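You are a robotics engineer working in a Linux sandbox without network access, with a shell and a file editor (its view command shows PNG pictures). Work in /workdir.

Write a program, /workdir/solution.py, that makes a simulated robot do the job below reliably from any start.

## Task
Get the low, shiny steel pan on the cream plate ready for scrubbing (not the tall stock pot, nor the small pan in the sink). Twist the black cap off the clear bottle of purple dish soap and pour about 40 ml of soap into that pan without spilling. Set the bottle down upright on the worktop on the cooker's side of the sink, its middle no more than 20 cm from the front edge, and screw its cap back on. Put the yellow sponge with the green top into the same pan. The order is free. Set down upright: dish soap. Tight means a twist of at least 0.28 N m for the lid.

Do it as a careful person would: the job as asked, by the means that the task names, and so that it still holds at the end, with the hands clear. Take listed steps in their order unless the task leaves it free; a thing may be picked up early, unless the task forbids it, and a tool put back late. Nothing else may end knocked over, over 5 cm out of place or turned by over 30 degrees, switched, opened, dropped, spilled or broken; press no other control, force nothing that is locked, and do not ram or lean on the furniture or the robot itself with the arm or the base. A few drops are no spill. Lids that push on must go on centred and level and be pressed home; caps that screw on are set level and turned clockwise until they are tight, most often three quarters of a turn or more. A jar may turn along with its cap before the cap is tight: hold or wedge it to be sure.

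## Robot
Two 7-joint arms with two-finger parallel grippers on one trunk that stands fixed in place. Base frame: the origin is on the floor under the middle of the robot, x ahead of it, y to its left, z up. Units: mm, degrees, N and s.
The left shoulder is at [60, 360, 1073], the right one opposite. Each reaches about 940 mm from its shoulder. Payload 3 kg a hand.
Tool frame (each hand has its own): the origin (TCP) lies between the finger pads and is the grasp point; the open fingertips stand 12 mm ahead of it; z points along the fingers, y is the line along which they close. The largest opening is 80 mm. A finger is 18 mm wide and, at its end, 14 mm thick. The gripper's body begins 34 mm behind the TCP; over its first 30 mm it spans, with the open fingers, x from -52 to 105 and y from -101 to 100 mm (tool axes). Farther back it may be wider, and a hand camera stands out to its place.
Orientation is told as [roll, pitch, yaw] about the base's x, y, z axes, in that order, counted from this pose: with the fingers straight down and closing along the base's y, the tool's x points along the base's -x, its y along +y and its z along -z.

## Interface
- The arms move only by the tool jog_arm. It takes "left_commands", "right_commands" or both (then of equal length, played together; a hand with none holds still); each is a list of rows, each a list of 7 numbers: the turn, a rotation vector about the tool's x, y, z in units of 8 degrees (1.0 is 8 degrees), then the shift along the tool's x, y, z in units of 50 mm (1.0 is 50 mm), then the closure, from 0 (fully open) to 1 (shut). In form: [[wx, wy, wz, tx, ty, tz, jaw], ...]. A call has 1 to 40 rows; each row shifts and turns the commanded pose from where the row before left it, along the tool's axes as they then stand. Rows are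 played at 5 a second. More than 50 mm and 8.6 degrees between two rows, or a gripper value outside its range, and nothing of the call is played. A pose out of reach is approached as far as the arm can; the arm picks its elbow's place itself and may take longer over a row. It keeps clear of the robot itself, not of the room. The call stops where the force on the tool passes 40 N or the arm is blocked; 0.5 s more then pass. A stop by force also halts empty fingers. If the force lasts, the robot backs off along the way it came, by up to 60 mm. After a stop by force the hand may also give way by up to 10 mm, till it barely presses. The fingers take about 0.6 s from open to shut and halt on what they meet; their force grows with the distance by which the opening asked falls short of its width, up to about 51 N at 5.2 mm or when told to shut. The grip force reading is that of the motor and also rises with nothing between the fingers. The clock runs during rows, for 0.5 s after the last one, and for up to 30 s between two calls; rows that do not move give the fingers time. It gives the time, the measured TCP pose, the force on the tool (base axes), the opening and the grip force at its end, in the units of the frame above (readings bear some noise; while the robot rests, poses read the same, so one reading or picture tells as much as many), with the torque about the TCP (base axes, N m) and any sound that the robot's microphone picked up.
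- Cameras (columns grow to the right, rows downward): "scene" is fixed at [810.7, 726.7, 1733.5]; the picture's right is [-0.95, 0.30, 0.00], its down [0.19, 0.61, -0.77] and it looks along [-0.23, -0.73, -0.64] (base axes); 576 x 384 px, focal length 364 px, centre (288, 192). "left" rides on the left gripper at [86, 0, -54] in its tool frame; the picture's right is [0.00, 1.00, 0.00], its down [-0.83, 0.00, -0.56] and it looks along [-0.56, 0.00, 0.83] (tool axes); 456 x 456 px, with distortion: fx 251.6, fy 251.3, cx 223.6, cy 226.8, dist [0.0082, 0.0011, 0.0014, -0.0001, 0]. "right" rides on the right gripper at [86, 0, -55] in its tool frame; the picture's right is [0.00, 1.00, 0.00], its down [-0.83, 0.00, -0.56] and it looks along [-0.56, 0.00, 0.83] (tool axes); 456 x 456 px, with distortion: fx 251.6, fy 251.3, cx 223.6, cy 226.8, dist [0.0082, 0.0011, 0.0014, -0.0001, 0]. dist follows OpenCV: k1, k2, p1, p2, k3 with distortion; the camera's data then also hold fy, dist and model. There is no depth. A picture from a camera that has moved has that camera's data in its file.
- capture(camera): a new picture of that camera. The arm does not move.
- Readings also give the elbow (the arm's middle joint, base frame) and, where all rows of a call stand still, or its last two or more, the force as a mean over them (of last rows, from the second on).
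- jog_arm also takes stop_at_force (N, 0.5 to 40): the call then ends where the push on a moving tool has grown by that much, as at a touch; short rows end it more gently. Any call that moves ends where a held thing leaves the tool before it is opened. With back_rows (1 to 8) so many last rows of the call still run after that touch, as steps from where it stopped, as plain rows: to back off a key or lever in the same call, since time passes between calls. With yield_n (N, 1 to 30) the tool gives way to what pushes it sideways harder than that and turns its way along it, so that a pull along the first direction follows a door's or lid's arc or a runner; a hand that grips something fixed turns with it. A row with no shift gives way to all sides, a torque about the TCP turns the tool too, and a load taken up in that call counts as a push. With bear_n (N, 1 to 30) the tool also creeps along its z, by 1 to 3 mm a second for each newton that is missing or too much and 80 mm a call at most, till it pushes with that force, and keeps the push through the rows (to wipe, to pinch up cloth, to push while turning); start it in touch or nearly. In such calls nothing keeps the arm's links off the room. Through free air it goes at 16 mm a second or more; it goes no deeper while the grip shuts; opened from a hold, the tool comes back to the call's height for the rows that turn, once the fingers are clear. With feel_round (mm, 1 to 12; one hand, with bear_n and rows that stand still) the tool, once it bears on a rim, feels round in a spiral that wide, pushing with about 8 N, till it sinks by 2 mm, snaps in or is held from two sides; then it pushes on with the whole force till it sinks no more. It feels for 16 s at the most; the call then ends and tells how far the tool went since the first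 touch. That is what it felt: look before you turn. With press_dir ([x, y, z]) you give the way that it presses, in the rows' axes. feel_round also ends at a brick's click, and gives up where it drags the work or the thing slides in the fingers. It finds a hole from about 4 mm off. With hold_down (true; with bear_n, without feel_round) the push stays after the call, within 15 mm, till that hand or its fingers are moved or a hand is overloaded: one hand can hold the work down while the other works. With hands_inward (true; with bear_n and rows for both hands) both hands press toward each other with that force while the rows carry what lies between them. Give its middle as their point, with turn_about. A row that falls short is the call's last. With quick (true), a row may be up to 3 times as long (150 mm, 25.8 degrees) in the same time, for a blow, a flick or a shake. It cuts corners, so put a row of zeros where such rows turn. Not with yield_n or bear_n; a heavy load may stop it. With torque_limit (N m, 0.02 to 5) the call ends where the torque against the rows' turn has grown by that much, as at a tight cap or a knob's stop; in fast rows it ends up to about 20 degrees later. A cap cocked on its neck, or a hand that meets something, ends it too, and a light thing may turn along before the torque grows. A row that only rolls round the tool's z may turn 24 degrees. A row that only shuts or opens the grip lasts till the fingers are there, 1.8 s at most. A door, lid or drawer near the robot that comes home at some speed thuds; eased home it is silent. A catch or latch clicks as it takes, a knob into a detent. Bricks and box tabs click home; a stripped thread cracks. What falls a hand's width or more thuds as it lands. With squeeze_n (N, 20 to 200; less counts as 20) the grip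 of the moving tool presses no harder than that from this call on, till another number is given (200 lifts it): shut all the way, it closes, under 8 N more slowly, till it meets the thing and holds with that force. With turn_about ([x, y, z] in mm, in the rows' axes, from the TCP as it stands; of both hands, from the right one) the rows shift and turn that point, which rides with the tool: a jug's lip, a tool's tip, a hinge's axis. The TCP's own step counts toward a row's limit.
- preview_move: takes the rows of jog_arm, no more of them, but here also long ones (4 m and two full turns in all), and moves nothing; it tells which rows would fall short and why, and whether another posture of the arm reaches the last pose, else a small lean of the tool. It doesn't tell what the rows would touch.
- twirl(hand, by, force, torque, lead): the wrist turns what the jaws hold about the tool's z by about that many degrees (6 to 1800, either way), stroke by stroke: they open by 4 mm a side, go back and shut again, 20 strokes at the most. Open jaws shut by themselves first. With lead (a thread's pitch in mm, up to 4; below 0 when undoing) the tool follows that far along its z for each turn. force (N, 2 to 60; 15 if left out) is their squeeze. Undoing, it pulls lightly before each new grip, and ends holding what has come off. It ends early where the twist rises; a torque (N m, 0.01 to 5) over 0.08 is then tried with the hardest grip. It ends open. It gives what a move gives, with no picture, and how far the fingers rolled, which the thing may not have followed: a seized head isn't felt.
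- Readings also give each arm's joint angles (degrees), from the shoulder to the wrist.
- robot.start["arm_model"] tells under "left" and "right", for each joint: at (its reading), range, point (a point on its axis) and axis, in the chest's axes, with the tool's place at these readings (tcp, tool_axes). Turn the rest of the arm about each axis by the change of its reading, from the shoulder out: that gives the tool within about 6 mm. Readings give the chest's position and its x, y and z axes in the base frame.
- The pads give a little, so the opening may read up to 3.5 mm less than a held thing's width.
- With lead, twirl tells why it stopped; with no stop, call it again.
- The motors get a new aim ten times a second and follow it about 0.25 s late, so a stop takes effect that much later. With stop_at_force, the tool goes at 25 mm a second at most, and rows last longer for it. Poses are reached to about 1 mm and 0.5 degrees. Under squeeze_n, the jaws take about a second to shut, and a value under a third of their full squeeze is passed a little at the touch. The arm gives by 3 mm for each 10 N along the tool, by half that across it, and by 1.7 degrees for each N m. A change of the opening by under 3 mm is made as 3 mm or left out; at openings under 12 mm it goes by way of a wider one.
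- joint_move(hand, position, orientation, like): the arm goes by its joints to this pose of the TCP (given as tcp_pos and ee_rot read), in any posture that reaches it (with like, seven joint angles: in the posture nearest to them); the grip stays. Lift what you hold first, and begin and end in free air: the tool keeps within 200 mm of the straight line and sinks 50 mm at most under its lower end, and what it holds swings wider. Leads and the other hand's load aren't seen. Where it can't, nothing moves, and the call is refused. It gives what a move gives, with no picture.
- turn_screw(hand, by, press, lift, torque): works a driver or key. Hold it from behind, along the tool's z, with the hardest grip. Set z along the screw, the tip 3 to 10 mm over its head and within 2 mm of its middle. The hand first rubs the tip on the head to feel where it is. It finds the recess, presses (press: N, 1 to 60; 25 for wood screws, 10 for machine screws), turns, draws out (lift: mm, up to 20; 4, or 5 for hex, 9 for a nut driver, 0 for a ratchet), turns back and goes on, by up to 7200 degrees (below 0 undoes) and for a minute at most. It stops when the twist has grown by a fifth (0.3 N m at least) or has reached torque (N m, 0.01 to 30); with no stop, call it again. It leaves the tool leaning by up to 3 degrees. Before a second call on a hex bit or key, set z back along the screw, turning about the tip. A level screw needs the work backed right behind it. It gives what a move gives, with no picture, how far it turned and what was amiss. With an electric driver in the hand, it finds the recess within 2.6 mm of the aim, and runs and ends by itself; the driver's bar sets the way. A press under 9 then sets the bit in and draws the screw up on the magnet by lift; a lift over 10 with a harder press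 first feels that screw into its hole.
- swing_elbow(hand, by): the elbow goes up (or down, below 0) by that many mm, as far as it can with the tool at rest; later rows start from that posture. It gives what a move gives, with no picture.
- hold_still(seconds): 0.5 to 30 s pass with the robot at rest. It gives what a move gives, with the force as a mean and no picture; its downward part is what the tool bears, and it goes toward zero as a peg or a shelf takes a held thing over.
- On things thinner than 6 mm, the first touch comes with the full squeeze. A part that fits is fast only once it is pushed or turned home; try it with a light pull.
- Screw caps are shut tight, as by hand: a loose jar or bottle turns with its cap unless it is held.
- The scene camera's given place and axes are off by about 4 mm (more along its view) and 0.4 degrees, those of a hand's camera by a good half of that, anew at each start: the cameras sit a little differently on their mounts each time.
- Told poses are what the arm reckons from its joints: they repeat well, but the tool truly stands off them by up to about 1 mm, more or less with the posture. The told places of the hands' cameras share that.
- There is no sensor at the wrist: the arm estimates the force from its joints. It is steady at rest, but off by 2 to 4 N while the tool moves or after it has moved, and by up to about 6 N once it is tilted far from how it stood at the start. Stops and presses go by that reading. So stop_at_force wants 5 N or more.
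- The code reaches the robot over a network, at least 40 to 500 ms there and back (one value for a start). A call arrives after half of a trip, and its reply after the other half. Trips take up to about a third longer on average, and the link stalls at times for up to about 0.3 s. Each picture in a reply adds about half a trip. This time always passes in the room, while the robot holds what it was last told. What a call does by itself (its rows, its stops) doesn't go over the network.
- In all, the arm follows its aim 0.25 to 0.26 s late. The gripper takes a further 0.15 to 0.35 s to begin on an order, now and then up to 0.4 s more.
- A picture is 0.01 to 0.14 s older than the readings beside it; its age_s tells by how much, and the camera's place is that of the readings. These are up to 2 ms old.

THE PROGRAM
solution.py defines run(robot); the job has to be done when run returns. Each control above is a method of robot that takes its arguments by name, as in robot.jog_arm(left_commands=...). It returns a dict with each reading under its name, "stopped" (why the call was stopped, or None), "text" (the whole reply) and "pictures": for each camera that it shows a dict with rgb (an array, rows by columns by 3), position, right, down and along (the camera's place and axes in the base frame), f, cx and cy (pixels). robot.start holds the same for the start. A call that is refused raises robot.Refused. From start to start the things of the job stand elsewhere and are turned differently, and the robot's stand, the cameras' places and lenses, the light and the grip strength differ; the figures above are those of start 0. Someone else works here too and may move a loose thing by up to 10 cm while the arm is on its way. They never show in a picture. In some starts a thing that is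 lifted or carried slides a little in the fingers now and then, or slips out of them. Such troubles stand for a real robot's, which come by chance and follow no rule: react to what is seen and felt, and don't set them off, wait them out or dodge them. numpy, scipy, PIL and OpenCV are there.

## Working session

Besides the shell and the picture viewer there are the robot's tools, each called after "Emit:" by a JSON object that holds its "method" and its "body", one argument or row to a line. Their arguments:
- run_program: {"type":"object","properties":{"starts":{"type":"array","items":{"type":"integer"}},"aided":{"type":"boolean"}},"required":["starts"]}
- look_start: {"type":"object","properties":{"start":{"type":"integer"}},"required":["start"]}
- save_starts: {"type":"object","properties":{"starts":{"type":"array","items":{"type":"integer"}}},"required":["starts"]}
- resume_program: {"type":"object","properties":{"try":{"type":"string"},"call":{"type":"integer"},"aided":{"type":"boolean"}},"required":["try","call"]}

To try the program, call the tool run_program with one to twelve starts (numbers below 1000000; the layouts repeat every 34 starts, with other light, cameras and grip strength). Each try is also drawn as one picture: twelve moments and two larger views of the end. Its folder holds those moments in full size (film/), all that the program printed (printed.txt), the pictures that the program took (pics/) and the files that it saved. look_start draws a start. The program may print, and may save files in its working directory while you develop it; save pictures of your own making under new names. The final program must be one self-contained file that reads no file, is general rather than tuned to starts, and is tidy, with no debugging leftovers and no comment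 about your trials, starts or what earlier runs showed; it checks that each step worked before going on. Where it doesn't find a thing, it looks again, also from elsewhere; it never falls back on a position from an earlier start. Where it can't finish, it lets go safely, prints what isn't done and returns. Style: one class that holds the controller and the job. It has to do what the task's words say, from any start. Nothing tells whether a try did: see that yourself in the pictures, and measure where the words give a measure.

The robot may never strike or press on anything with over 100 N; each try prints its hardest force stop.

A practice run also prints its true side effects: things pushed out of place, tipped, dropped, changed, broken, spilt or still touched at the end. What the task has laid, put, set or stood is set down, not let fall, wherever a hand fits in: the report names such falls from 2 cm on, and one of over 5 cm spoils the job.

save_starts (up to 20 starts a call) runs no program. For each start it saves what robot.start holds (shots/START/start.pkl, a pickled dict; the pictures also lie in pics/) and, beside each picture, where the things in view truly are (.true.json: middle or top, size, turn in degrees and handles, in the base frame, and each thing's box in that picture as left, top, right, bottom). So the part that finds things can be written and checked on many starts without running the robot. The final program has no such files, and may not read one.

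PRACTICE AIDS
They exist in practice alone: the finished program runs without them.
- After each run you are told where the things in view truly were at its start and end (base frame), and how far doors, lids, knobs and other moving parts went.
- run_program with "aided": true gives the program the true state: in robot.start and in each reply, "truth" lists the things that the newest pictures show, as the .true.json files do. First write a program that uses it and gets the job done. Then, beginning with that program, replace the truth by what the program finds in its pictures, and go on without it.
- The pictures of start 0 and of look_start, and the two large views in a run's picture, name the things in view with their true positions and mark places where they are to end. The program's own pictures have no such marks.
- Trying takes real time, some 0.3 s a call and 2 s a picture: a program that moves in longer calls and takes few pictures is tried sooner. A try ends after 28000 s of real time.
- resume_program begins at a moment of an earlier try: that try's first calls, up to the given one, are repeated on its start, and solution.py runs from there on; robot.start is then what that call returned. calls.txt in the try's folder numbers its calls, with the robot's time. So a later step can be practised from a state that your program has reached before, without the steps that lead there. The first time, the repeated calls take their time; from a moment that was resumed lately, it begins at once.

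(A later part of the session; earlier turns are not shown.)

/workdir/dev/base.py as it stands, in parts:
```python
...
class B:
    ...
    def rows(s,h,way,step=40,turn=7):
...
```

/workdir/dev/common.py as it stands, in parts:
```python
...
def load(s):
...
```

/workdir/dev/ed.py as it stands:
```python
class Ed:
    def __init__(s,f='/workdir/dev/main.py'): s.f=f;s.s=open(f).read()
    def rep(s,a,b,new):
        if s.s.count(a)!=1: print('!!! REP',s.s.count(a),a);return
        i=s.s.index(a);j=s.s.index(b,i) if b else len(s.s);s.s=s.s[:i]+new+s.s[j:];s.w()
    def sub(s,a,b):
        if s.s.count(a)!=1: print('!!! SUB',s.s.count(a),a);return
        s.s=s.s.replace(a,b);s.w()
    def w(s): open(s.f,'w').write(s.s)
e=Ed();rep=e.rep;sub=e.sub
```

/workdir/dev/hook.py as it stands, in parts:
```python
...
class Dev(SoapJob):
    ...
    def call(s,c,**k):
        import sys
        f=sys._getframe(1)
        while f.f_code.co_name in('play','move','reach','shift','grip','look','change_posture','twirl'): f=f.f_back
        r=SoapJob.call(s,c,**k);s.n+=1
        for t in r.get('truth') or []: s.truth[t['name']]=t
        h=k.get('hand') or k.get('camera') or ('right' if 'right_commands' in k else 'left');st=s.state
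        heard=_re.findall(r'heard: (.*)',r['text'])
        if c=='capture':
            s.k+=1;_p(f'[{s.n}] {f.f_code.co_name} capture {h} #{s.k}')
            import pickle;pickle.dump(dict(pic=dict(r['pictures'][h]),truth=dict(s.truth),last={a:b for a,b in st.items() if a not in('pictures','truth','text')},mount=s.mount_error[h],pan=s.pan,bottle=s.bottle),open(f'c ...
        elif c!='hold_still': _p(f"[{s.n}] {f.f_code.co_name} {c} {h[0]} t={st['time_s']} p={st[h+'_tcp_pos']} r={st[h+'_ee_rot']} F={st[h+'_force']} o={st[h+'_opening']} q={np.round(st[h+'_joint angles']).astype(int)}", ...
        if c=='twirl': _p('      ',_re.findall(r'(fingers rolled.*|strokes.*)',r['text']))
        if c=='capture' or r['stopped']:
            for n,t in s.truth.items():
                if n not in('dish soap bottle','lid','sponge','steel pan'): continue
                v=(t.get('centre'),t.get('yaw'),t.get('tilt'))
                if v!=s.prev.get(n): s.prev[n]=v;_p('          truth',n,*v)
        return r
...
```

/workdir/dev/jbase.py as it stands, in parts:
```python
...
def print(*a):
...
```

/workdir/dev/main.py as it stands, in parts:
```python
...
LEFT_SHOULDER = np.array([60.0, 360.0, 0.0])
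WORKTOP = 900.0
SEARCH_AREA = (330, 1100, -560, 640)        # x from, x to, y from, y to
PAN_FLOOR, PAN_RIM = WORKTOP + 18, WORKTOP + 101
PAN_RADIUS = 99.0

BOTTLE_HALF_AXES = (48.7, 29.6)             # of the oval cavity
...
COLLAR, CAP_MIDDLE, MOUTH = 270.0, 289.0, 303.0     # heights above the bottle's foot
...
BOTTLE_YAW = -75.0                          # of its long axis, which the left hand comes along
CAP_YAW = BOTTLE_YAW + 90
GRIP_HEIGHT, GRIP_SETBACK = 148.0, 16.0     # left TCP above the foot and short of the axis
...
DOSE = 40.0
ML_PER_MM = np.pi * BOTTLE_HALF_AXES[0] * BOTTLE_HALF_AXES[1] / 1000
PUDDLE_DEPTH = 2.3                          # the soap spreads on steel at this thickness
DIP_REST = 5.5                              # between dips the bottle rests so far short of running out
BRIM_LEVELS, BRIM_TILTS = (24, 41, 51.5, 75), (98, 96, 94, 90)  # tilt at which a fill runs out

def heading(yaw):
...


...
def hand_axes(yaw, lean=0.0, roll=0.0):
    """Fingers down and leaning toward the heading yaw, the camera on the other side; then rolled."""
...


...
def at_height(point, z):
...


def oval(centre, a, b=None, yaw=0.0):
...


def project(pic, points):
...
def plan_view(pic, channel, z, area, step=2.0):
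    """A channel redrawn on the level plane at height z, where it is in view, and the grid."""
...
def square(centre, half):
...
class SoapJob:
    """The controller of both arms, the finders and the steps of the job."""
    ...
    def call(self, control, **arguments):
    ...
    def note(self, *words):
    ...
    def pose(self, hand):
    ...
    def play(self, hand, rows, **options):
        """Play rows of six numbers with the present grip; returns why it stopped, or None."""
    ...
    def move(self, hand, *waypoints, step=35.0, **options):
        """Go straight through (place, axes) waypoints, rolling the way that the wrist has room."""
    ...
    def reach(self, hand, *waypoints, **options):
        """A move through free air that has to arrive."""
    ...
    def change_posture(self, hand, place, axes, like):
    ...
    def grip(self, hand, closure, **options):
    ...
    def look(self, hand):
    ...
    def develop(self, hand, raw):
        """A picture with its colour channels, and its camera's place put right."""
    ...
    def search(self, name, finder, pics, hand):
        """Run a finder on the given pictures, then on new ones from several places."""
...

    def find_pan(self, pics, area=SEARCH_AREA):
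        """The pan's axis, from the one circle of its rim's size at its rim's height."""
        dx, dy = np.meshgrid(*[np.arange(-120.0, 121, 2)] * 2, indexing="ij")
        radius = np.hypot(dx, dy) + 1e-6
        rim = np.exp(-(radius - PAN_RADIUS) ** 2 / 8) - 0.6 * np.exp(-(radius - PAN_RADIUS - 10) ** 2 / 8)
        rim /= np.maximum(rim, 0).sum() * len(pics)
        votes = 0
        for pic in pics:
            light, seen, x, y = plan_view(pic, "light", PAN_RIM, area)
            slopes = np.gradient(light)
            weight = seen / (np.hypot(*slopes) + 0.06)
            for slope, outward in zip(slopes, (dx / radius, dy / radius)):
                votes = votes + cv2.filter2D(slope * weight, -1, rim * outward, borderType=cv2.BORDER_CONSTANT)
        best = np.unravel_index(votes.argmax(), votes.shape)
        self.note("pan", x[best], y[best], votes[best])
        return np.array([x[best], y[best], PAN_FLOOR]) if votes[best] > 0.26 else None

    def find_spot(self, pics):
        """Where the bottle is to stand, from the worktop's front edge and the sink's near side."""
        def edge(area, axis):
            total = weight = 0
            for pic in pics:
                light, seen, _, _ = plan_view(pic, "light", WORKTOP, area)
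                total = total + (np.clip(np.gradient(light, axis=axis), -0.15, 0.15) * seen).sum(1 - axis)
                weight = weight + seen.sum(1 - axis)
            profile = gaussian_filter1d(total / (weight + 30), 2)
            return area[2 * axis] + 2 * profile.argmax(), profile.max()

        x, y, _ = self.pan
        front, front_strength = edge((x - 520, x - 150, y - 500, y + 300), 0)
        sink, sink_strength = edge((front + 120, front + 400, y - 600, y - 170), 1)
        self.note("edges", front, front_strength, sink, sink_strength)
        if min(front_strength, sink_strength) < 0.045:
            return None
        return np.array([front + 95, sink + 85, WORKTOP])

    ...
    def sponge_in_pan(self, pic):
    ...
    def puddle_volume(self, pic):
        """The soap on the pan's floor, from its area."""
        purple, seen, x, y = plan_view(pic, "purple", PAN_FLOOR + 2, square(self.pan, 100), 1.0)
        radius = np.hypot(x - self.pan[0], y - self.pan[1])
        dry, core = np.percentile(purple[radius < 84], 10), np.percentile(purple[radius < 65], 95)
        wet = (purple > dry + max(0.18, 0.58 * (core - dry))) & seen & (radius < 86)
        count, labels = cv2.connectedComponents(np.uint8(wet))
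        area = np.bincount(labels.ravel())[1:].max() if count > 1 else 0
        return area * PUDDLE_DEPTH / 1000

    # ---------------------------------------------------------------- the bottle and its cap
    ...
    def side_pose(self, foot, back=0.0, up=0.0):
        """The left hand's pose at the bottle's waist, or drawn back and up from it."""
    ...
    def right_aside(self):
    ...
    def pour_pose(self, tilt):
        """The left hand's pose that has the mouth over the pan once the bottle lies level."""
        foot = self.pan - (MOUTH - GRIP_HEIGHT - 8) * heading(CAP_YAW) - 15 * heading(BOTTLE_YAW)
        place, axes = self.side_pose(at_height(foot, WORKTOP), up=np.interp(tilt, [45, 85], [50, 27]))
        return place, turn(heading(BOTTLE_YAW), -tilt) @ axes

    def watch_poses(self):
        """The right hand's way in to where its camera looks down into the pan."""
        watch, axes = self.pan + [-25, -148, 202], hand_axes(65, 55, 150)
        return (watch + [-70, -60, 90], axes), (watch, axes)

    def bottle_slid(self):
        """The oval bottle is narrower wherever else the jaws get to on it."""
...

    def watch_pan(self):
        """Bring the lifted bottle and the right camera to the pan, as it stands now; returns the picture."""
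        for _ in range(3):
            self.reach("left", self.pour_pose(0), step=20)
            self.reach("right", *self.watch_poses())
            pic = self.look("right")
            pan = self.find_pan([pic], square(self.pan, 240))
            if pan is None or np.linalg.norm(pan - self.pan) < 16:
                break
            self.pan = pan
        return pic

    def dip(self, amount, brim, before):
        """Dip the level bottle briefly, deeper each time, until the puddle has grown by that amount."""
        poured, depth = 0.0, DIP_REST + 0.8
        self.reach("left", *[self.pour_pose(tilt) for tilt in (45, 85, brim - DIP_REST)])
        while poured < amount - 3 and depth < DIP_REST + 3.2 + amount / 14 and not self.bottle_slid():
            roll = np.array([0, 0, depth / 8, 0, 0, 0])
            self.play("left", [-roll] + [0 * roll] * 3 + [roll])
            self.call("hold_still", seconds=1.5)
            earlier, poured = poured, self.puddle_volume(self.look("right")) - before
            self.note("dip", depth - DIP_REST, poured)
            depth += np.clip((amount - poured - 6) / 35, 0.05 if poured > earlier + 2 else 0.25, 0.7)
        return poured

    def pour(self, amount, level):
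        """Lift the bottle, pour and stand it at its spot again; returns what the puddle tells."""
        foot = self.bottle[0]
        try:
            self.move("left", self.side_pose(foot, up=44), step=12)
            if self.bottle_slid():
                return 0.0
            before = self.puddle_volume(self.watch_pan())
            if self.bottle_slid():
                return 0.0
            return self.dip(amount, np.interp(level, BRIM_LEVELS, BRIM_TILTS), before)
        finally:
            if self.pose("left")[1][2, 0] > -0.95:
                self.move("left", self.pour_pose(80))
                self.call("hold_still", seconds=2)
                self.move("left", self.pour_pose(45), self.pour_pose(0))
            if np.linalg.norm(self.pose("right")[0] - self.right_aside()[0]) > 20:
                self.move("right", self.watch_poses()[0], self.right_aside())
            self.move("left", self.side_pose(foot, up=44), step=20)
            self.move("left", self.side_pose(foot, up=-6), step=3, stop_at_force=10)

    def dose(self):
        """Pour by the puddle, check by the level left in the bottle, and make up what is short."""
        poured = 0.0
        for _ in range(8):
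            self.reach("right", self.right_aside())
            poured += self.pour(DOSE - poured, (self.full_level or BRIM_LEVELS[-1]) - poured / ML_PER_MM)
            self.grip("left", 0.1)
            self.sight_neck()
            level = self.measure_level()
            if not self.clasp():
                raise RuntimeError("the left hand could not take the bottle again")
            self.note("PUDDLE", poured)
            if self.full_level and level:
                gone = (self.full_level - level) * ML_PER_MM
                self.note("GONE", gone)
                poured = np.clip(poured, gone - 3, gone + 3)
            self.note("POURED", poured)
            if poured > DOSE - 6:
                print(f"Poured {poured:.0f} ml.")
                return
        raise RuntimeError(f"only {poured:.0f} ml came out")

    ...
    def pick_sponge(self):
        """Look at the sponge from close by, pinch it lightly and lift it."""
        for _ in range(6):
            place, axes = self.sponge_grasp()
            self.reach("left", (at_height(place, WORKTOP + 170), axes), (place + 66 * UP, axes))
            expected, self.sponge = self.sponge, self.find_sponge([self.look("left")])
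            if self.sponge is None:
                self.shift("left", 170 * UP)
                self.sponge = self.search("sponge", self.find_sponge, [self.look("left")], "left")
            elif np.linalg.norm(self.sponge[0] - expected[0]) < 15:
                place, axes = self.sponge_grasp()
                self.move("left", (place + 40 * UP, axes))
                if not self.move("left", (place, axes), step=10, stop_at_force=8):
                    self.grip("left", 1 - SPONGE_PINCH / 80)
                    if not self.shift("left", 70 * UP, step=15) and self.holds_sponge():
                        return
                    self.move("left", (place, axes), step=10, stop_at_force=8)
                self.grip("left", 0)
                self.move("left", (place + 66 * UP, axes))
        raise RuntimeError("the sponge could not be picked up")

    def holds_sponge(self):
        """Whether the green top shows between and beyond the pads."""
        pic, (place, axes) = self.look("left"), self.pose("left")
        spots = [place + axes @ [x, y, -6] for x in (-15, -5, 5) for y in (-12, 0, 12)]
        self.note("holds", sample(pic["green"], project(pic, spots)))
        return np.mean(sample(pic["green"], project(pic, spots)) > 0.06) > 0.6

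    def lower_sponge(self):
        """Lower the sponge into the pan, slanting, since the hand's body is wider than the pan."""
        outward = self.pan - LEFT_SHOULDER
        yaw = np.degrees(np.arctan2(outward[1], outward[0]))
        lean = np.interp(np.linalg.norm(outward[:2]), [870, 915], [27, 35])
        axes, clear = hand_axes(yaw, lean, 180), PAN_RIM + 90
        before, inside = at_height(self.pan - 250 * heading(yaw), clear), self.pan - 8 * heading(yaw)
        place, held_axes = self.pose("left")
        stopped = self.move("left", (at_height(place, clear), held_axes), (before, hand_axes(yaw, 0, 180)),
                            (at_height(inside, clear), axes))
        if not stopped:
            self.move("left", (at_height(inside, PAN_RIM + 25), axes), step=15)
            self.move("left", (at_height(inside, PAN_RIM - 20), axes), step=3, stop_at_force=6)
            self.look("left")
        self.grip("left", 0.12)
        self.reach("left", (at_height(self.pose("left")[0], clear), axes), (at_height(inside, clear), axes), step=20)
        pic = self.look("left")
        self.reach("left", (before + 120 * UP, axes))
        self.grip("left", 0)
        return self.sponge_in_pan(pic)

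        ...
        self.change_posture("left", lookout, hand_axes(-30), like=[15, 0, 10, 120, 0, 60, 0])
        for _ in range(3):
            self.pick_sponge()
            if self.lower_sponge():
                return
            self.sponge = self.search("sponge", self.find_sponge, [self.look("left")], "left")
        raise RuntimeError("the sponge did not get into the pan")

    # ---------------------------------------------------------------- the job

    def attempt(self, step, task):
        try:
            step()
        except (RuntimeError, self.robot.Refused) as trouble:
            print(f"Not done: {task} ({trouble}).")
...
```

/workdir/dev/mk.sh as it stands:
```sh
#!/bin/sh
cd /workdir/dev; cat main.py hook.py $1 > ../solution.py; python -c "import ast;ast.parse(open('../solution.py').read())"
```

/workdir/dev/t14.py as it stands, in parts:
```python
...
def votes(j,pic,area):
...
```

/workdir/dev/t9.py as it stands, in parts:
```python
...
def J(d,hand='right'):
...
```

```bash
cd /workdir/dev; cat > t15.py <<'E'
from t14 import votes
from t9 import *
ims=[]
for r in ['014_start11','015_start20','015_start17']:
    f=sorted(glob.glob(f'../runs/{r}/c*watch_pan.pkl'))[0]
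    d=pickle.load(open(f,'rb'));j,p=J(d)
    v,x,y=votes(j,p,M.square(j.pan,228))
    a=p['rgb'][...,::-1].copy()
    for q in M.project(p,M.oval(M.at_height(j.pan,M.PAN_RIM),99)): cv2.circle(a,tuple(int(t) for t in q),1,(0,0,255),-1)
    li=M.plan_view(p,'light',M.PAN_RIM,M.square(j.pan,228))[0]
    b=np.hstack([np.uint8(np.clip(v*700,0,255)),np.uint8(np.clip((li-3)*95,0,255))])
    ims.append(np.vstack([a,cv2.cvtColor(b,cv2.COLOR_GRAY2BGR)]))
cv2.imwrite('m1.png',np.hstack(ims))
E
python t15.py
```

```text
(no output)
```

View /workdir/dev/m1.png

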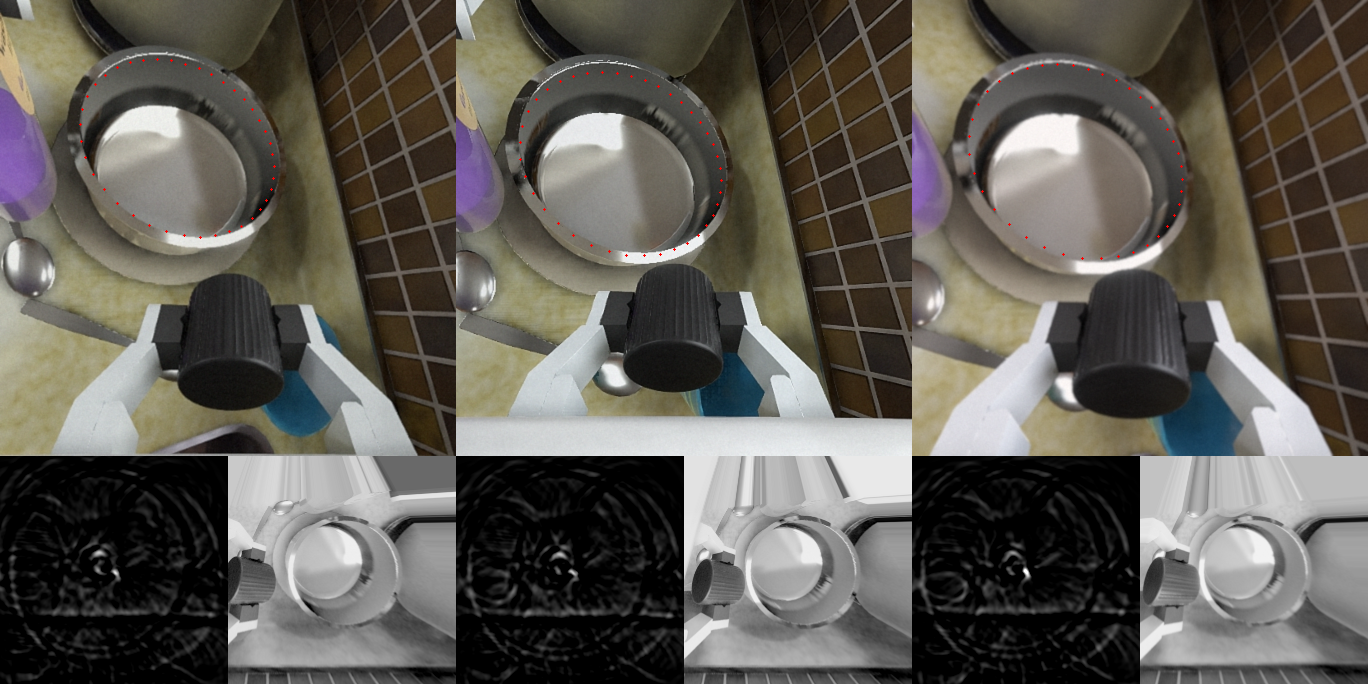

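```bash
cd /workdir/dev; cat > t16.py <<'E'
from t9 import *
import sys,re
dx, dy = np.meshgrid(*[np.arange(-120.0, 121, 2)] * 2, indexing="ij")
radius = np.hypot(dx, dy) + 1e-6
def circle(pic,area,z,prof):
    k=sum(w*np.exp(-(radius-r)**2/8) for r,w in prof);k/=np.exp(-(radius-prof[0][0])**2/8).sum()
    light, seen, x, y = M.plan_view(pic, "light", z, area)
    slopes = np.gradient(light);weight = seen / (np.hypot(*slopes) + 0.06);v=0
    for slope, outward in zip(slopes, (dx / radius, dy / radius)):
        v = v + cv2.filter2D(slope * weight, -1, k * outward, borderType=cv2.BORDER_CONSTANT)
    return v,x,y
def truth_pan(d): return np.array(d['truth']['steel pan']['centre'][:2],float)
if __name__=='__main__':
  # radial profile of the normalised slope round the true axis at several heights
  P={}
  for r in sorted(glob.glob('../runs/015_*')):
    for kind,hand in(('watch_pan','right'),('lower_sponge','left')):
        f=sorted(glob.glob(f'{r}/c*{kind}.pkl'))[-1];d=pickle.load(open(f,'rb'));j,p=J(d,hand);c=truth_pan(d)
        for z in(918,1001):
            light,seen,x,y=M.plan_view(p,'light',z,M.square(c,140));s=np.gradient(light);w=seen/(np.hypot(*s)+.06)
            rr=np.hypot(x-c[0],y-c[1])+1e-6;g=(s[0]*(x-c[0])+s[1]*(y-c[1]))/rr*w
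            P.setdefault((kind,z),[]).append([g[abs(rr-R)<1.5].mean() for R in range(66,122,3)])
  print(' '*22,' '.join(f'{R:5d}' for R in range(66,122,3)))
  for k,v in P.items(): print(f'{str(k):22s}',' '.join(f'{t:5.2f}' for t in np.mean(v,0)))
E
python t16.py
```

```text
                          66    69    72    75    78    81    84    87    90    93    96    99   102   105   108   111   114   117   120
('watch_pan', 918)     -0.01 -0.01 -0.01 -0.02 -0.03 -0.04 -0.01  0.07  0.09  0.03 -0.05 -0.19 -0.32 -0.26 -0.15 -0.08  0.02  0.06  0.07
('watch_pan', 1001)    -0.07 -0.06 -0.04 -0.03 -0.01 -0.02 -0.02 -0.03 -0.03 -0.02  0.02  0.20  0.20  0.00 -0.24 -0.29 -0.16 -0.09  0.01
('lower_sponge', 918)   0.02  0.01  0.00 -0.01 -0.06 -0.11 -0.03  0.21  0.23  0.11 -0.04 -0.15 -0.24 -0.04 -0.05 -0.04 -0.08 -0.06 -0.02
('lower_sponge', 1001) -0.02 -0.03 -0.00  0.01  0.02 -0.06 -0.06 -0.06 -0.07 -0.01  0.12  0.29  0.36  0.04 -0.16 -0.28 -0.13 -0.02 -0.02
```

```bash
cd /workdir/dev; cat > t17.py <<'E'
from t16 import *
from common import load
def V(p,A):
    a,x,y=circle(p,A,1001,[(100.5,1),(109.5,-.8)]);b,_,_=circle(p,A,918,[(101.5,-1),(88.5,.4)])
    return (a+b)/2,x,y
def stat(v,x,y,c):
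    b=np.unravel_index(v.argmax(),v.shape);far=np.hypot(x-c[0],y-c[1])
    return v[far<14].max(),v[far>18].max(),x[b]-c[0],y[b]-c[1]
for r in sorted(x for g in sys.argv[1:] for x in glob.glob(f'../runs/{g}_*')):
    out=[]
    for kind,hand in(('watch_pan','right'),('dip','right'),('lower_sponge','left')):
        fs=sorted(glob.glob(f'{r}/c*{kind}.pkl'));rows=[]
        if kind=='lower_sponge': fs=fs[1:]
        for f in fs:
            d=pickle.load(open(f,'rb'));j,p=J(d,hand)
            rows.append(stat(*V(p,M.square(j.pan,260)),truth_pan(d)))
        if rows:
            a=np.array(rows);out.append(f'{kind[:5]} {a[:,0].min():.2f}-{a[:,0].max():.2f} other {a[:,1].max():.2f} d({a[-1,2]:.0f},{a[-1,3]:.0f})')
    print(r.split('/')[-1],' | '.join(out))
E
python t17.py 014 015; sed -n 1,30p common.py
```

```text
014_start10 watch 0.39-0.39 other 0.15 d(5,7) | dip 0.33-0.36 other 0.15 d(5,7) | lower 0.51-0.51 other 0.14 d(3,3)
014_start11 watch 0.38-0.39 other 0.14 d(1,3) | dip 0.32-0.35 other 0.15 d(3,5) | lower 0.47-0.47 other 0.14 d(3,1)
014_start12 watch 0.34-0.37 other 0.17 d(3,5) | dip 0.30-0.34 other 0.16 d(1,3) | lower 0.37-0.37 other 0.14 d(1,3)
014_start6 watch 0.37-0.37 other 0.14 d(5,7) | dip 0.29-0.31 other 0.15 d(3,3) | lower 0.38-0.38 other 0.14 d(3,1)
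014_start7 watch 0.38-0.40 other 0.14 d(3,3) | dip 0.32-0.35 other 0.15 d(1,3) | lower 0.45-0.45 other 0.14 d(1,-1)
014_start9 watch 0.38-0.39 other 0.16 d(-1,3) | dip 0.31-0.34 other 0.15 d(1,7) | lower 0.38-0.38 other 0.16 d(-1,3)
015_start13 watch 0.37-0.37 other 0.13 d(1,1) | dip 0.30-0.33 other 0.18 d(1,1) | lower 0.43-0.43 other 0.13 d(1,1)
015_start15 watch 0.38-0.38 other 0.14 d(1,3) | dip 0.32-0.36 other 0.17 d(1,1) | lower 0.52-0.52 other 0.11 d(1,1)
015_start16 watch 0.38-0.38 other 0.15 d(-1,1) | dip 0.31-0.34 other 0.19 d(3,5) | lower 0.55-0.55 other 0.14 d(-3,1)
015_start17 watch 0.44-0.44 other 0.12 d(-3,1) | dip 0.36-0.39 other 0.16 d(-3,1)
015_start18 watch 0.37-0.37 other 0.15 d(5,5) | dip 0.30-0.35 other 0.18 d(5,5) | lower 0.51-0.51 other 0.17 d(-1,1)
015_start19 watch 0.41-0.41 other 0.13 d(3,3) | dip 0.35-0.38 other 0.16 d(1,1) | lower 0.41-0.41 other 0.11 d(-1,1)
015_start20 watch 0.35-0.35 other 0.14 d(3,5) | dip 0.31-0.34 other 0.17 d(1,3) | lower 0.44-0.44 other 0.14 d(-1,-1)
015_start21 watch 0.39-0.39 other 0.15 d(1,3) | dip 0.32-0.38 other 0.18 d(1,3) | lower 0.47-0.47 other 0.14 d(3,-1)
import cv2,json,pickle,numpy as np
def load(s):
    d=pickle.load(open(f'/workdir/shots/{s}/start.pkl','rb'))
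    t={}
    for c in ['scene','left','right']:
        for th in json.load(open(f'/workdir/shots/{s}/pics/000_{c}.true.json'))['things']: t[th['name']]=th
    return d,t
def loadpic(png):
    p=json.load(open(png[:-4]+'.json'))
    p['rgb']=cv2.imread(png)[:,:,::-1].copy()
    return p
def project(p,P):
    P=np.asarray(P,float)-np.array(p['position'])
    x=P@np.array(p['right']);y=P@np.array(p['down']);z=P@np.array(p['along'])
    z=np.where(z>1,z,1e-3)
    x=x/z;y=y/z
    if 'dist' in p:
        k1,k2,p1,p2,k3=p['dist']; r2=np.minimum(x*x+y*y,4)
        g=1+k1*r2+k2*r2*r2+k3*r2**3
        x,y=x*g+2*p1*x*y+p2*(r2+2*x*x),y*g+p1*(r2+2*y*y)+2*p2*x*y
    return np.stack([p['f']*x+p['cx'],p.get('fy',p['f'])*y+p['cy']],-1)
def rect(p,z,x0,x1,y0,y1,res=1.0):
    xs=np.arange(x0,x1,res);ys=np.arange(y0,y1,res)
    X,Y=np.meshgrid(xs,ys,indexing='ij')
    uv=project(p,np.stack([X,Y,np.full_like(X,z)],-1).astype(float)).astype(np.float32)
    return cv2.remap(p['rgb'],uv[...,0],uv[...,1],cv2.INTER_CUBIC)
```

```bash
cd /workdir/dev; cp main.py main_v2.py; python - <<'E'
from ed import *
rep('    def find_pan(self','    def find_spot','''    def find_pan(self, pics, area=SEARCH_AREA):
        """The pan's axis, from the circles of its rim and of its floor at their heights."""
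        dx, dy = np.meshgrid(*[np.arange(-120.0, 121, 2)] * 2, indexing="ij")
        radius = np.hypot(dx, dy) + 1e-6
        votes = 0
        for z, rings in PAN_EDGES.items():
            mask = sum(rise * np.exp(-(radius - ring) ** 2 / 8) for ring, rise in rings)
            mask /= np.exp(-(radius - PAN_RADIUS) ** 2 / 8).sum() * len(PAN_EDGES) * len(pics)
            for pic in pics:
                light, seen, x, y = plan_view(pic, "light", z, area)
                slopes = np.gradient(light)
                weight = seen / (np.hypot(*slopes) + 0.06)
                for slope, outward in zip(slopes, (dx / radius, dy / radius)):
                    votes = votes + cv2.filter2D(slope * weight, -1, mask * outward, borderType=cv2.BORDER_CONSTANT)
        best = np.unravel_index(votes.argmax(), votes.shape)
        self.note("pan", x[best], y[best], votes[best])
        return np.array([x[best], y[best], PAN_FLOOR]) if votes[best] > 0.235 else None

''')
sub('PAN_RADIUS = 99.0\n','''PAN_RADIUS = 100.0
PAN_EDGES = {PAN_RIM: ((100.5, 1.0), (109.5, -0.8)),    # height: (radius, rise of the light outward)
             PAN_FLOOR: ((101.5, -1.0), (88.5, 0.4))}
''')
E
cat > t18.py <<'E'
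from t9 import *
from common import load
import time
for s in range(40):
    d,t=load(s);j=M.SoapJob.__new__(M.SoapJob);j.state=d;j.mount_error={'left':np.zeros(3),'right':np.zeros(3)}
    o=[];j.note=lambda *a:o.append(a)
    pics=[j.develop(h,d['pictures'][h]) for h in('left','right')];c=t['steel pan']['centre']
    t0=time.time()
    for ps in(pics,pics[:1],pics[1:]): j.find_pan(ps)
    print(s,' | '.join(f'{a[1]-c[0]:4.0f} {a[2]-c[1]:4.0f} {a[3]:.2f}' for a in o),end='\n' if s%2 else '   ||   ')
print(time.time()-t0)
E
python t18.py
```

```text
0   -3   -3 0.45 |   -3   -5 0.49 |   -3   -1 0.46   ||   1   -3   -3 0.47 |   -5   -1 0.50 |   -3   -5 0.49
2    1   -3 0.47 |   -1   -1 0.40 |    1   -3 0.55   ||   3   -1   -1 0.37 |   -1    1 0.49 |   -3   -7 0.45
4   -3   -3 0.49 |   -3   -3 0.50 |   -3   -3 0.47   ||   5    1   -3 0.44 |   -1   -3 0.51 |    5   -1 0.53
6   -3   -3 0.48 |   -5   -3 0.50 |   -1   -1 0.51   ||   7   -1   -1 0.45 |   -1   -1 0.54 |   -1    1 0.39
8   -1    1 0.42 |   -1    1 0.47 |   -1   -1 0.40   ||   9    1   -5 0.46 |    3   -7 0.56 |   -3   -3 0.47
10   -1    1 0.37 |   -7   -1 0.52 |    1    3 0.51   ||   11    3    3 0.30 |   -7   -3 0.46 |    3    3 0.48
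12    1   -5 0.39 |    1   -1 0.46 |   -1   -7 0.49   ||   13   -5    3 0.43 |   -7    3 0.42 |   -3    3 0.45
14    1   -3 0.53 |   -1   -1 0.55 |    1   -3 0.53   ||   15   -3   -3 0.42 |   -1   -1 0.44 |   -5   -3 0.44
16   -3    3 0.39 |   -1    5 0.44 |   -5    1 0.49   ||   17   -3    1 0.42 |   -3    3 0.44 |   -3   -1 0.46
18    1    3 0.44 |    1    1 0.51 |    3    5 0.46   ||   19   -1   -3 0.47 |   -3   -1 0.54 |   -1   -5 0.51
20   -1   -3 0.43 |   -1   -3 0.43 |   -1   -3 0.44   ||   21   -1   -1 0.50 |   -3    1 0.49 |   -1   -1 0.54
22    3   -1 0.35 |    7   -3 0.51 |   -1    1 0.51   ||   23    1    1 0.42 |   -1    1 0.49 |    1    1 0.38
24   -5   -3 0.48 |   -3   -3 0.52 |   -5   -1 0.46   ||   25    1   -5 0.45 |   -1   -3 0.47 |    1   -7 0.53
26    1   -1 0.34 |   -5    3 0.46 |    3   -3 0.43   ||   27   -3    1 0.41 |   -3   -3 0.48 |   -1    3 0.48
28    1   -1 0.43 |    3   -1 0.57 |   -5   -5 0.49   ||   29    1   -1 0.37 |    1   -5 0.43 |    1    3 0.51
30   -3    1 0.41 |    1    3 0.47 |   -5   -1 0.52   ||   31   -1    3 0.45 |   -1    5 0.51 |   -1    1 0.39
32    1   -3 0.46 |    1   -1 0.47 |   -1   -5 0.51   ||   33   -5   -1 0.49 |   -5   -3 0.50 |   -3    1 0.54
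34   -3    1 0.47 |   -3   -1 0.44 |   -1    1 0.52   ||   35   -5   -3 0.45 |   -9   -1 0.51 |   -3   -3 0.45
36   -1    1 0.34 |   -1   -5 0.46 |    1    3 0.46   ||   37   -3   -3 0.44 |    1   -7 0.46 |   -3   -1 0.56
38   -3   -1 0.51 |   -1   -1 0.54 |   -5   -1 0.54   ||   39   -1   -1 0.40 |    3   -1 0.51 |   -5   -3 0.51
0.34624552726745605
```

```bash
cd /workdir/dev; python - <<'E'
from ed import *
rep('PUDDLE_DEPTH = 2.3','BRIM_LEVELS,','''PUDDLE_AREAS, PUDDLE_VOLUMES = (0, 14350, 16500, 18300), (0, 33, 46, 58)    # it deepens at the pan's wall
DIP_REST = 10.0                             # between dips the bottle rests so far short of running out
ML_PER_DEGREE = 14.0                        # what comes out for each degree that the dips go deeper
''')
sub('''        wet = (purple > dry + max(0.18, 0.58 * (core - dry))) & seen & (radius < 86)
''','''        wet = (purple > dry + max(0.18, 0.58 * (core - dry))) & seen & (radius < 82)
''')
sub("        return area * PUDDLE_DEPTH / 1000\n","        return np.interp(area, PUDDLE_AREAS, PUDDLE_VOLUMES)\n")
sub('''    def find_spot(self, pics):''','''    def pan_stands(self, pic):
        """Whether a close picture shows the pan where it stood; if so, its place is taken from it."""
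        pan = self.find_pan([pic], square(self.pan, 160))
        stands = pan is not None and np.linalg.norm(pan - self.pan) < 18
        if stands:
            self.pan = pan
        return stands

    def find_spot(self, pics):''')
sub("foot = self.pan - (MOUTH - GRIP_HEIGHT - 8) * heading(CAP_YAW) - 15 * heading(BOTTLE_YAW)",
    "foot = self.pan - (MOUTH - GRIP_HEIGHT + 3) * heading(CAP_YAW) - 4 * heading(BOTTLE_YAW)")
sub("watch, axes = self.pan + [-25, -148, 202]","watch, axes = self.pan + [-28, -151, 202]")
rep("    def watch_pan(self):","        finally:",'''    def watch_pan(self):
        """Carry the lifted bottle to short of the pan, and bring the right camera to look into the pan."""
        for _ in range(4):
            place, axes = self.pour_pose(0)
            self.reach("left", (place - 100 * heading(CAP_YAW), axes), step=20)
            self.reach("right", self.right_aside(), *self.watch_poses())
            pic = self.look("right")
            if self.pan_stands(pic):
                return
            self.reach("right", self.watch_poses()[0], self.right_aside())
            self.pan = self.search("pan", self.find_pan, [pic], "right")
        raise RuntimeError("the pan could not be made out from close by")

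    def dip(self, amount, level):
        """Dip the level bottle briefly, deeper each time, until the puddle has grown by that amount."""
        brim = np.interp(level or BRIM_LEVELS[-1], BRIM_LEVELS, BRIM_TILTS)
        deepest = (brim if level else BRIM_TILTS[1]) + 3.5 + amount / ML_PER_DEGREE
        self.reach("left", *[self.pour_pose(tilt) for tilt in (0, 45, brim - DIP_REST)])
        pic = self.look("right")
        before, poured, tilt = self.puddle_volume(pic), 0.0, brim + 1
        while poured < amount - 4 and tilt < deepest and self.pan_stands(pic) and not self.bottle_slid():
            roll = np.array([0, 0, (tilt - brim + DIP_REST) / 16, 0, 0, 0])
            self.play("left", [-roll, -roll] + [0 * roll] * 3 + [roll, roll])
            self.call("hold_still", seconds=1.5)
            pic = self.look("right")
            poured = self.puddle_volume(pic) - before
            self.note("dip", tilt - brim, poured)
            tilt += 0.5 if poured < 3 else 0.3
        return poured

    def pour(self, amount, level):
        """Lift the bottle, pour and stand it at its spot again; returns what the puddle tells."""
        foot = self.bottle[0]
        try:
            self.move("left", self.side_pose(foot, up=44), step=12)
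            if not self.bottle_slid():
                self.watch_pan()
            return 0.0 if self.bottle_slid() else self.dip(amount, level)
''')
sub('''            roll = np.array([0, 0, (tilt - brim + DIP_REST) / 16, 0, 0, 0])
            self.play("left", [-roll, -roll] + [0 * roll] * 3 + [roll, roll])
''','''            roll = np.array([0, 0, (tilt - brim + DIP_REST) / 8, 0, 0, 0])
            self.play("left", [-roll] + [0 * roll] * 3 + [roll])
''')
sub("self.pour(DOSE - poured, (self.full_level or BRIM_LEVELS[-1]) - poured / ML_PER_MM)","self.pour(DOSE - poured, self.full_level and self.full_level - poured / ML_PER_MM)")
sub("project(pic, spots)) > 0.06) > 0.6","project(pic, spots)) > 0.05) > 0.6")
rep("    def lower_sponge(self):","    # ---------------------------------------------------------------- the job",'''    def pan_pose(self, short, z, slant=True):
        """The left hand so far short of the pan's axis; it slants, since its body is wider than the pan."""
        outward = self.pan - LEFT_SHOULDER
        yaw = np.degrees(np.arctan2(outward[1], outward[0]))
        lean = np.interp(np.linalg.norm(outward[:2]), [870, 915], [27, 35])
        return at_height(self.pan - short * heading(yaw), z), hand_axes(yaw, lean * slant, 180)

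    def carry_sponge(self):
        """Bring the sponge over the pan, as that stands now; tells whether the sponge came along."""
        for _ in range(3):
            place, axes = self.pose("left")
            self.move("left", (at_height(place, max(place[2], OVER_PAN)), axes),
                      self.pan_pose(250, OVER_PAN, slant=False), self.pan_pose(8, OVER_PAN))
            pic = self.look("left")
            if not self.holds_sponge(pic):
                return False
            if self.pan_stands(pic):
                return True
            self.move("left", self.pan_pose(250, OVER_PAN + 120))
            self.pan = self.search("pan", self.find_pan, [pic], "left")
        raise RuntimeError("the pan could not be made out from above")

    def lower_sponge(self):
        """Lower the sponge until its free end rests on the pan's floor, and let it go."""
        self.move("left", self.pan_pose(8, PAN_RIM + 25), step=15)
        self.move("left", self.pan_pose(8, PAN_RIM - 20), step=3, stop_at_force=6)
        self.grip("left", 0.12)
        self.move("left", self.pan_pose(12, PAN_RIM + 30), step=15)

    def lay_sponge(self):
        """Put the sponge into the pan, see that it lies there, and draw the hand back."""
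        lookout = at_height(self.sponge[0] + [0, 60, 0], WORKTOP + 230)
        self.change_posture("left", lookout, hand_axes(-30), like=[15, 0, 10, 120, 0, 60, 0])
        for _ in range(4):
            self.pick_sponge()
            if self.carry_sponge():
                self.lower_sponge()
            self.grip("left", 0.12)
            self.move("left", self.pan_pose(50, OVER_PAN), step=20)
            pic = self.look("left")
            self.reach("left", self.pan_pose(250, OVER_PAN + 120))
            self.grip("left", 0)
            if self.sponge_in_pan(pic):
                return
            self.sponge = self.search("sponge", self.find_sponge, [self.look("left")], "left")
        raise RuntimeError("the sponge did not get into the pan")

''')
sub("and self.holds_sponge():","and self.holds_sponge(self.look(\"left\")):")
sub('''    def holds_sponge(self):
        """Whether the green top shows between and beyond the pads."""
        pic, (place, axes) = self.look("left"), self.pose("left")
''','''    def holds_sponge(self, pic):
        """Whether the green top shows between and beyond the pads."""
        place, axes = self.pose("left")
''')
sub("PAN_RADIUS = 100.0\n","PAN_RADIUS = 100.0\nOVER_PAN = PAN_RIM + 90                     # left TCP, with the sponge clear of the rim\n")
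E
sed -i "s/('play','move','reach','shift','grip','look','change_posture','twirl')/('play','move','reach','shift','grip','look','change_posture','twirl')/" hook.py; sh mk.sh; grep -n "PUDDLE_DEPTH" main.py; sed -n '/def dip/,/def dose/p' main.py
```

```text
    def dip(self, amount, level):
        """Dip the level bottle briefly, deeper each time, until the puddle has grown by that amount."""
        brim = np.interp(level or BRIM_LEVELS[-1], BRIM_LEVELS, BRIM_TILTS)
        deepest = (brim if level else BRIM_TILTS[1]) + 3.5 + amount / ML_PER_DEGREE
        self.reach("left", *[self.pour_pose(tilt) for tilt in (0, 45, brim - DIP_REST)])
        pic = self.look("right")
        before, poured, tilt = self.puddle_volume(pic), 0.0, brim + 1
        while poured < amount - 4 and tilt < deepest and self.pan_stands(pic) and not self.bottle_slid():
            roll = np.array([0, 0, (tilt - brim + DIP_REST) / 8, 0, 0, 0])
            self.play("left", [-roll] + [0 * roll] * 3 + [roll])
            self.call("hold_still", seconds=1.5)
            pic = self.look("right")
            poured = self.puddle_volume(pic) - before
            self.note("dip", tilt - brim, poured)
            tilt += 0.5 if poured < 3 else 0.3
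        return poured

    def pour(self, amount, level):
        """Lift the bottle, pour and stand it at its spot again; returns what the puddle tells."""
        foot = self.bottle[0]
        try:
            self.move("left", self.side_pose(foot, up=44), step=12)
            if not self.bottle_slid():
                self.watch_pan()
            return 0.0 if self.bottle_slid() else self.dip(amount, level)
        finally:
            if self.pose("left")[1][2, 0] > -0.95:
                self.move("left", self.pour_pose(80))
                self.call("hold_still", seconds=2)
                self.move("left", self.pour_pose(45), self.pour_pose(0))
            if np.linalg.norm(self.pose("right")[0] - self.right_aside()[0]) > 20:
                self.move("right", self.watch_poses()[0], self.right_aside())
            self.move("left", self.side_pose(foot, up=44), step=20)
            self.move("left", self.side_pose(foot, up=-6), step=3, stop_at_force=10)

    def dose(self):
```

```bash
cd /workdir/dev; python - <<'E'
from ed import *
rep("    def lower_sponge(self):","    # ---------------------------------------------------------------- the job",'''    def lower_sponge(self):
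        """Let the sponge go with its free end on the pan's floor and draw back; tells whether it lies there."""
        self.move("left", self.pan_pose(8, PAN_RIM + 25), step=15)
        self.move("left", self.pan_pose(8, PAN_RIM - 20), step=3, stop_at_force=6)
        self.grip("left", 0.12)
        self.move("left", self.pan_pose(12, PAN_RIM + 30), self.pan_pose(50, OVER_PAN), step=20)
        pic = self.look("left")
        self.reach("left", self.pan_pose(250, OVER_PAN + 120))
        return self.sponge_in_pan(pic)

    def lay_sponge(self):
        lookout = at_height(self.sponge[0] + [0, 60, 0], WORKTOP + 230)
        self.change_posture("left", lookout, hand_axes(-30), like=[15, 0, 10, 120, 0, 60, 0])
        for _ in range(4):
            self.pick_sponge()
            if self.carry_sponge() and self.lower_sponge():
                return
            self.grip("left", 0)
            self.sponge = self.search("sponge", self.find_sponge, [], "left")
            if np.linalg.norm(self.sponge[0] - self.pan) < PAN_RADIUS:
                self.reach("left", self.pan_pose(250, OVER_PAN + 120))
                return
        raise RuntimeError("the sponge did not get into the pan")

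''')
sub('''                self.reach("left", self.pan_pose(250, OVER_PAN + 120))
                return
''','''                return
''')
E
sh mk.sh; cat > t19.py <<'E'
from t9 import *
from common import load
rows=[]
for s in range(0,40):
    d,t=load(s);j=M.SoapJob.__new__(M.SoapJob);j.state=d;j.mount_error={'left':np.zeros(3),'right':np.zeros(3)}
    p=j.develop('left',d['pictures']['left']);c=np.array(t['sponge']['centre'])
    y,seen,X,Y=M.plan_view(p,'yellow',900,(450,1020,-260,410),2.);g=M.plan_view(p,'green',900,(450,1020,-260,410),2.)[0]
    far=np.hypot(X-c[0],Y-c[1]);m=seen&(far>90)
    rows.append((np.percentile(y[m],50),np.percentile(y[m],99),y[m].max(),y[far<70].max(),np.percentile(g[m],99),np.percentile(g[far<70],90)))
a=np.array(rows);print(a.min(0).round(2),np.median(a,0).round(2),a.max(0).round(2))
ims=[]
for r in ['015_start15','015_start16','015_start20','015_start21']:
    f=sorted(glob.glob(f'../runs/{r}/c*pick_sponge.pkl'))[0];d=pickle.load(open(f,'rb'));j,p=J(d,'left')
    f2=sorted(glob.glob(f'../runs/{r}/c*holds_sponge.pkl'))[0];d=pickle.load(open(f2,'rb'));j,p2=J(d,'left')
    ims.append(np.vstack([cv2.resize(k,(300,300)) for k in (p['rgb'][...,::-1],cv2.cvtColor(np.uint8(np.clip(p['yellow']*200,0,255)),8),p2['rgb'][...,::-1])]))
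cv2.imwrite('m1.png',np.hstack(ims))
E
python t19.py
```

```text
[0.03 0.22 0.25 0.29 0.01 0.32] [0.1  0.25 0.3  0.42 0.08 0.36] [0.15 0.28 0.38 0.51 0.12 0.39]
```

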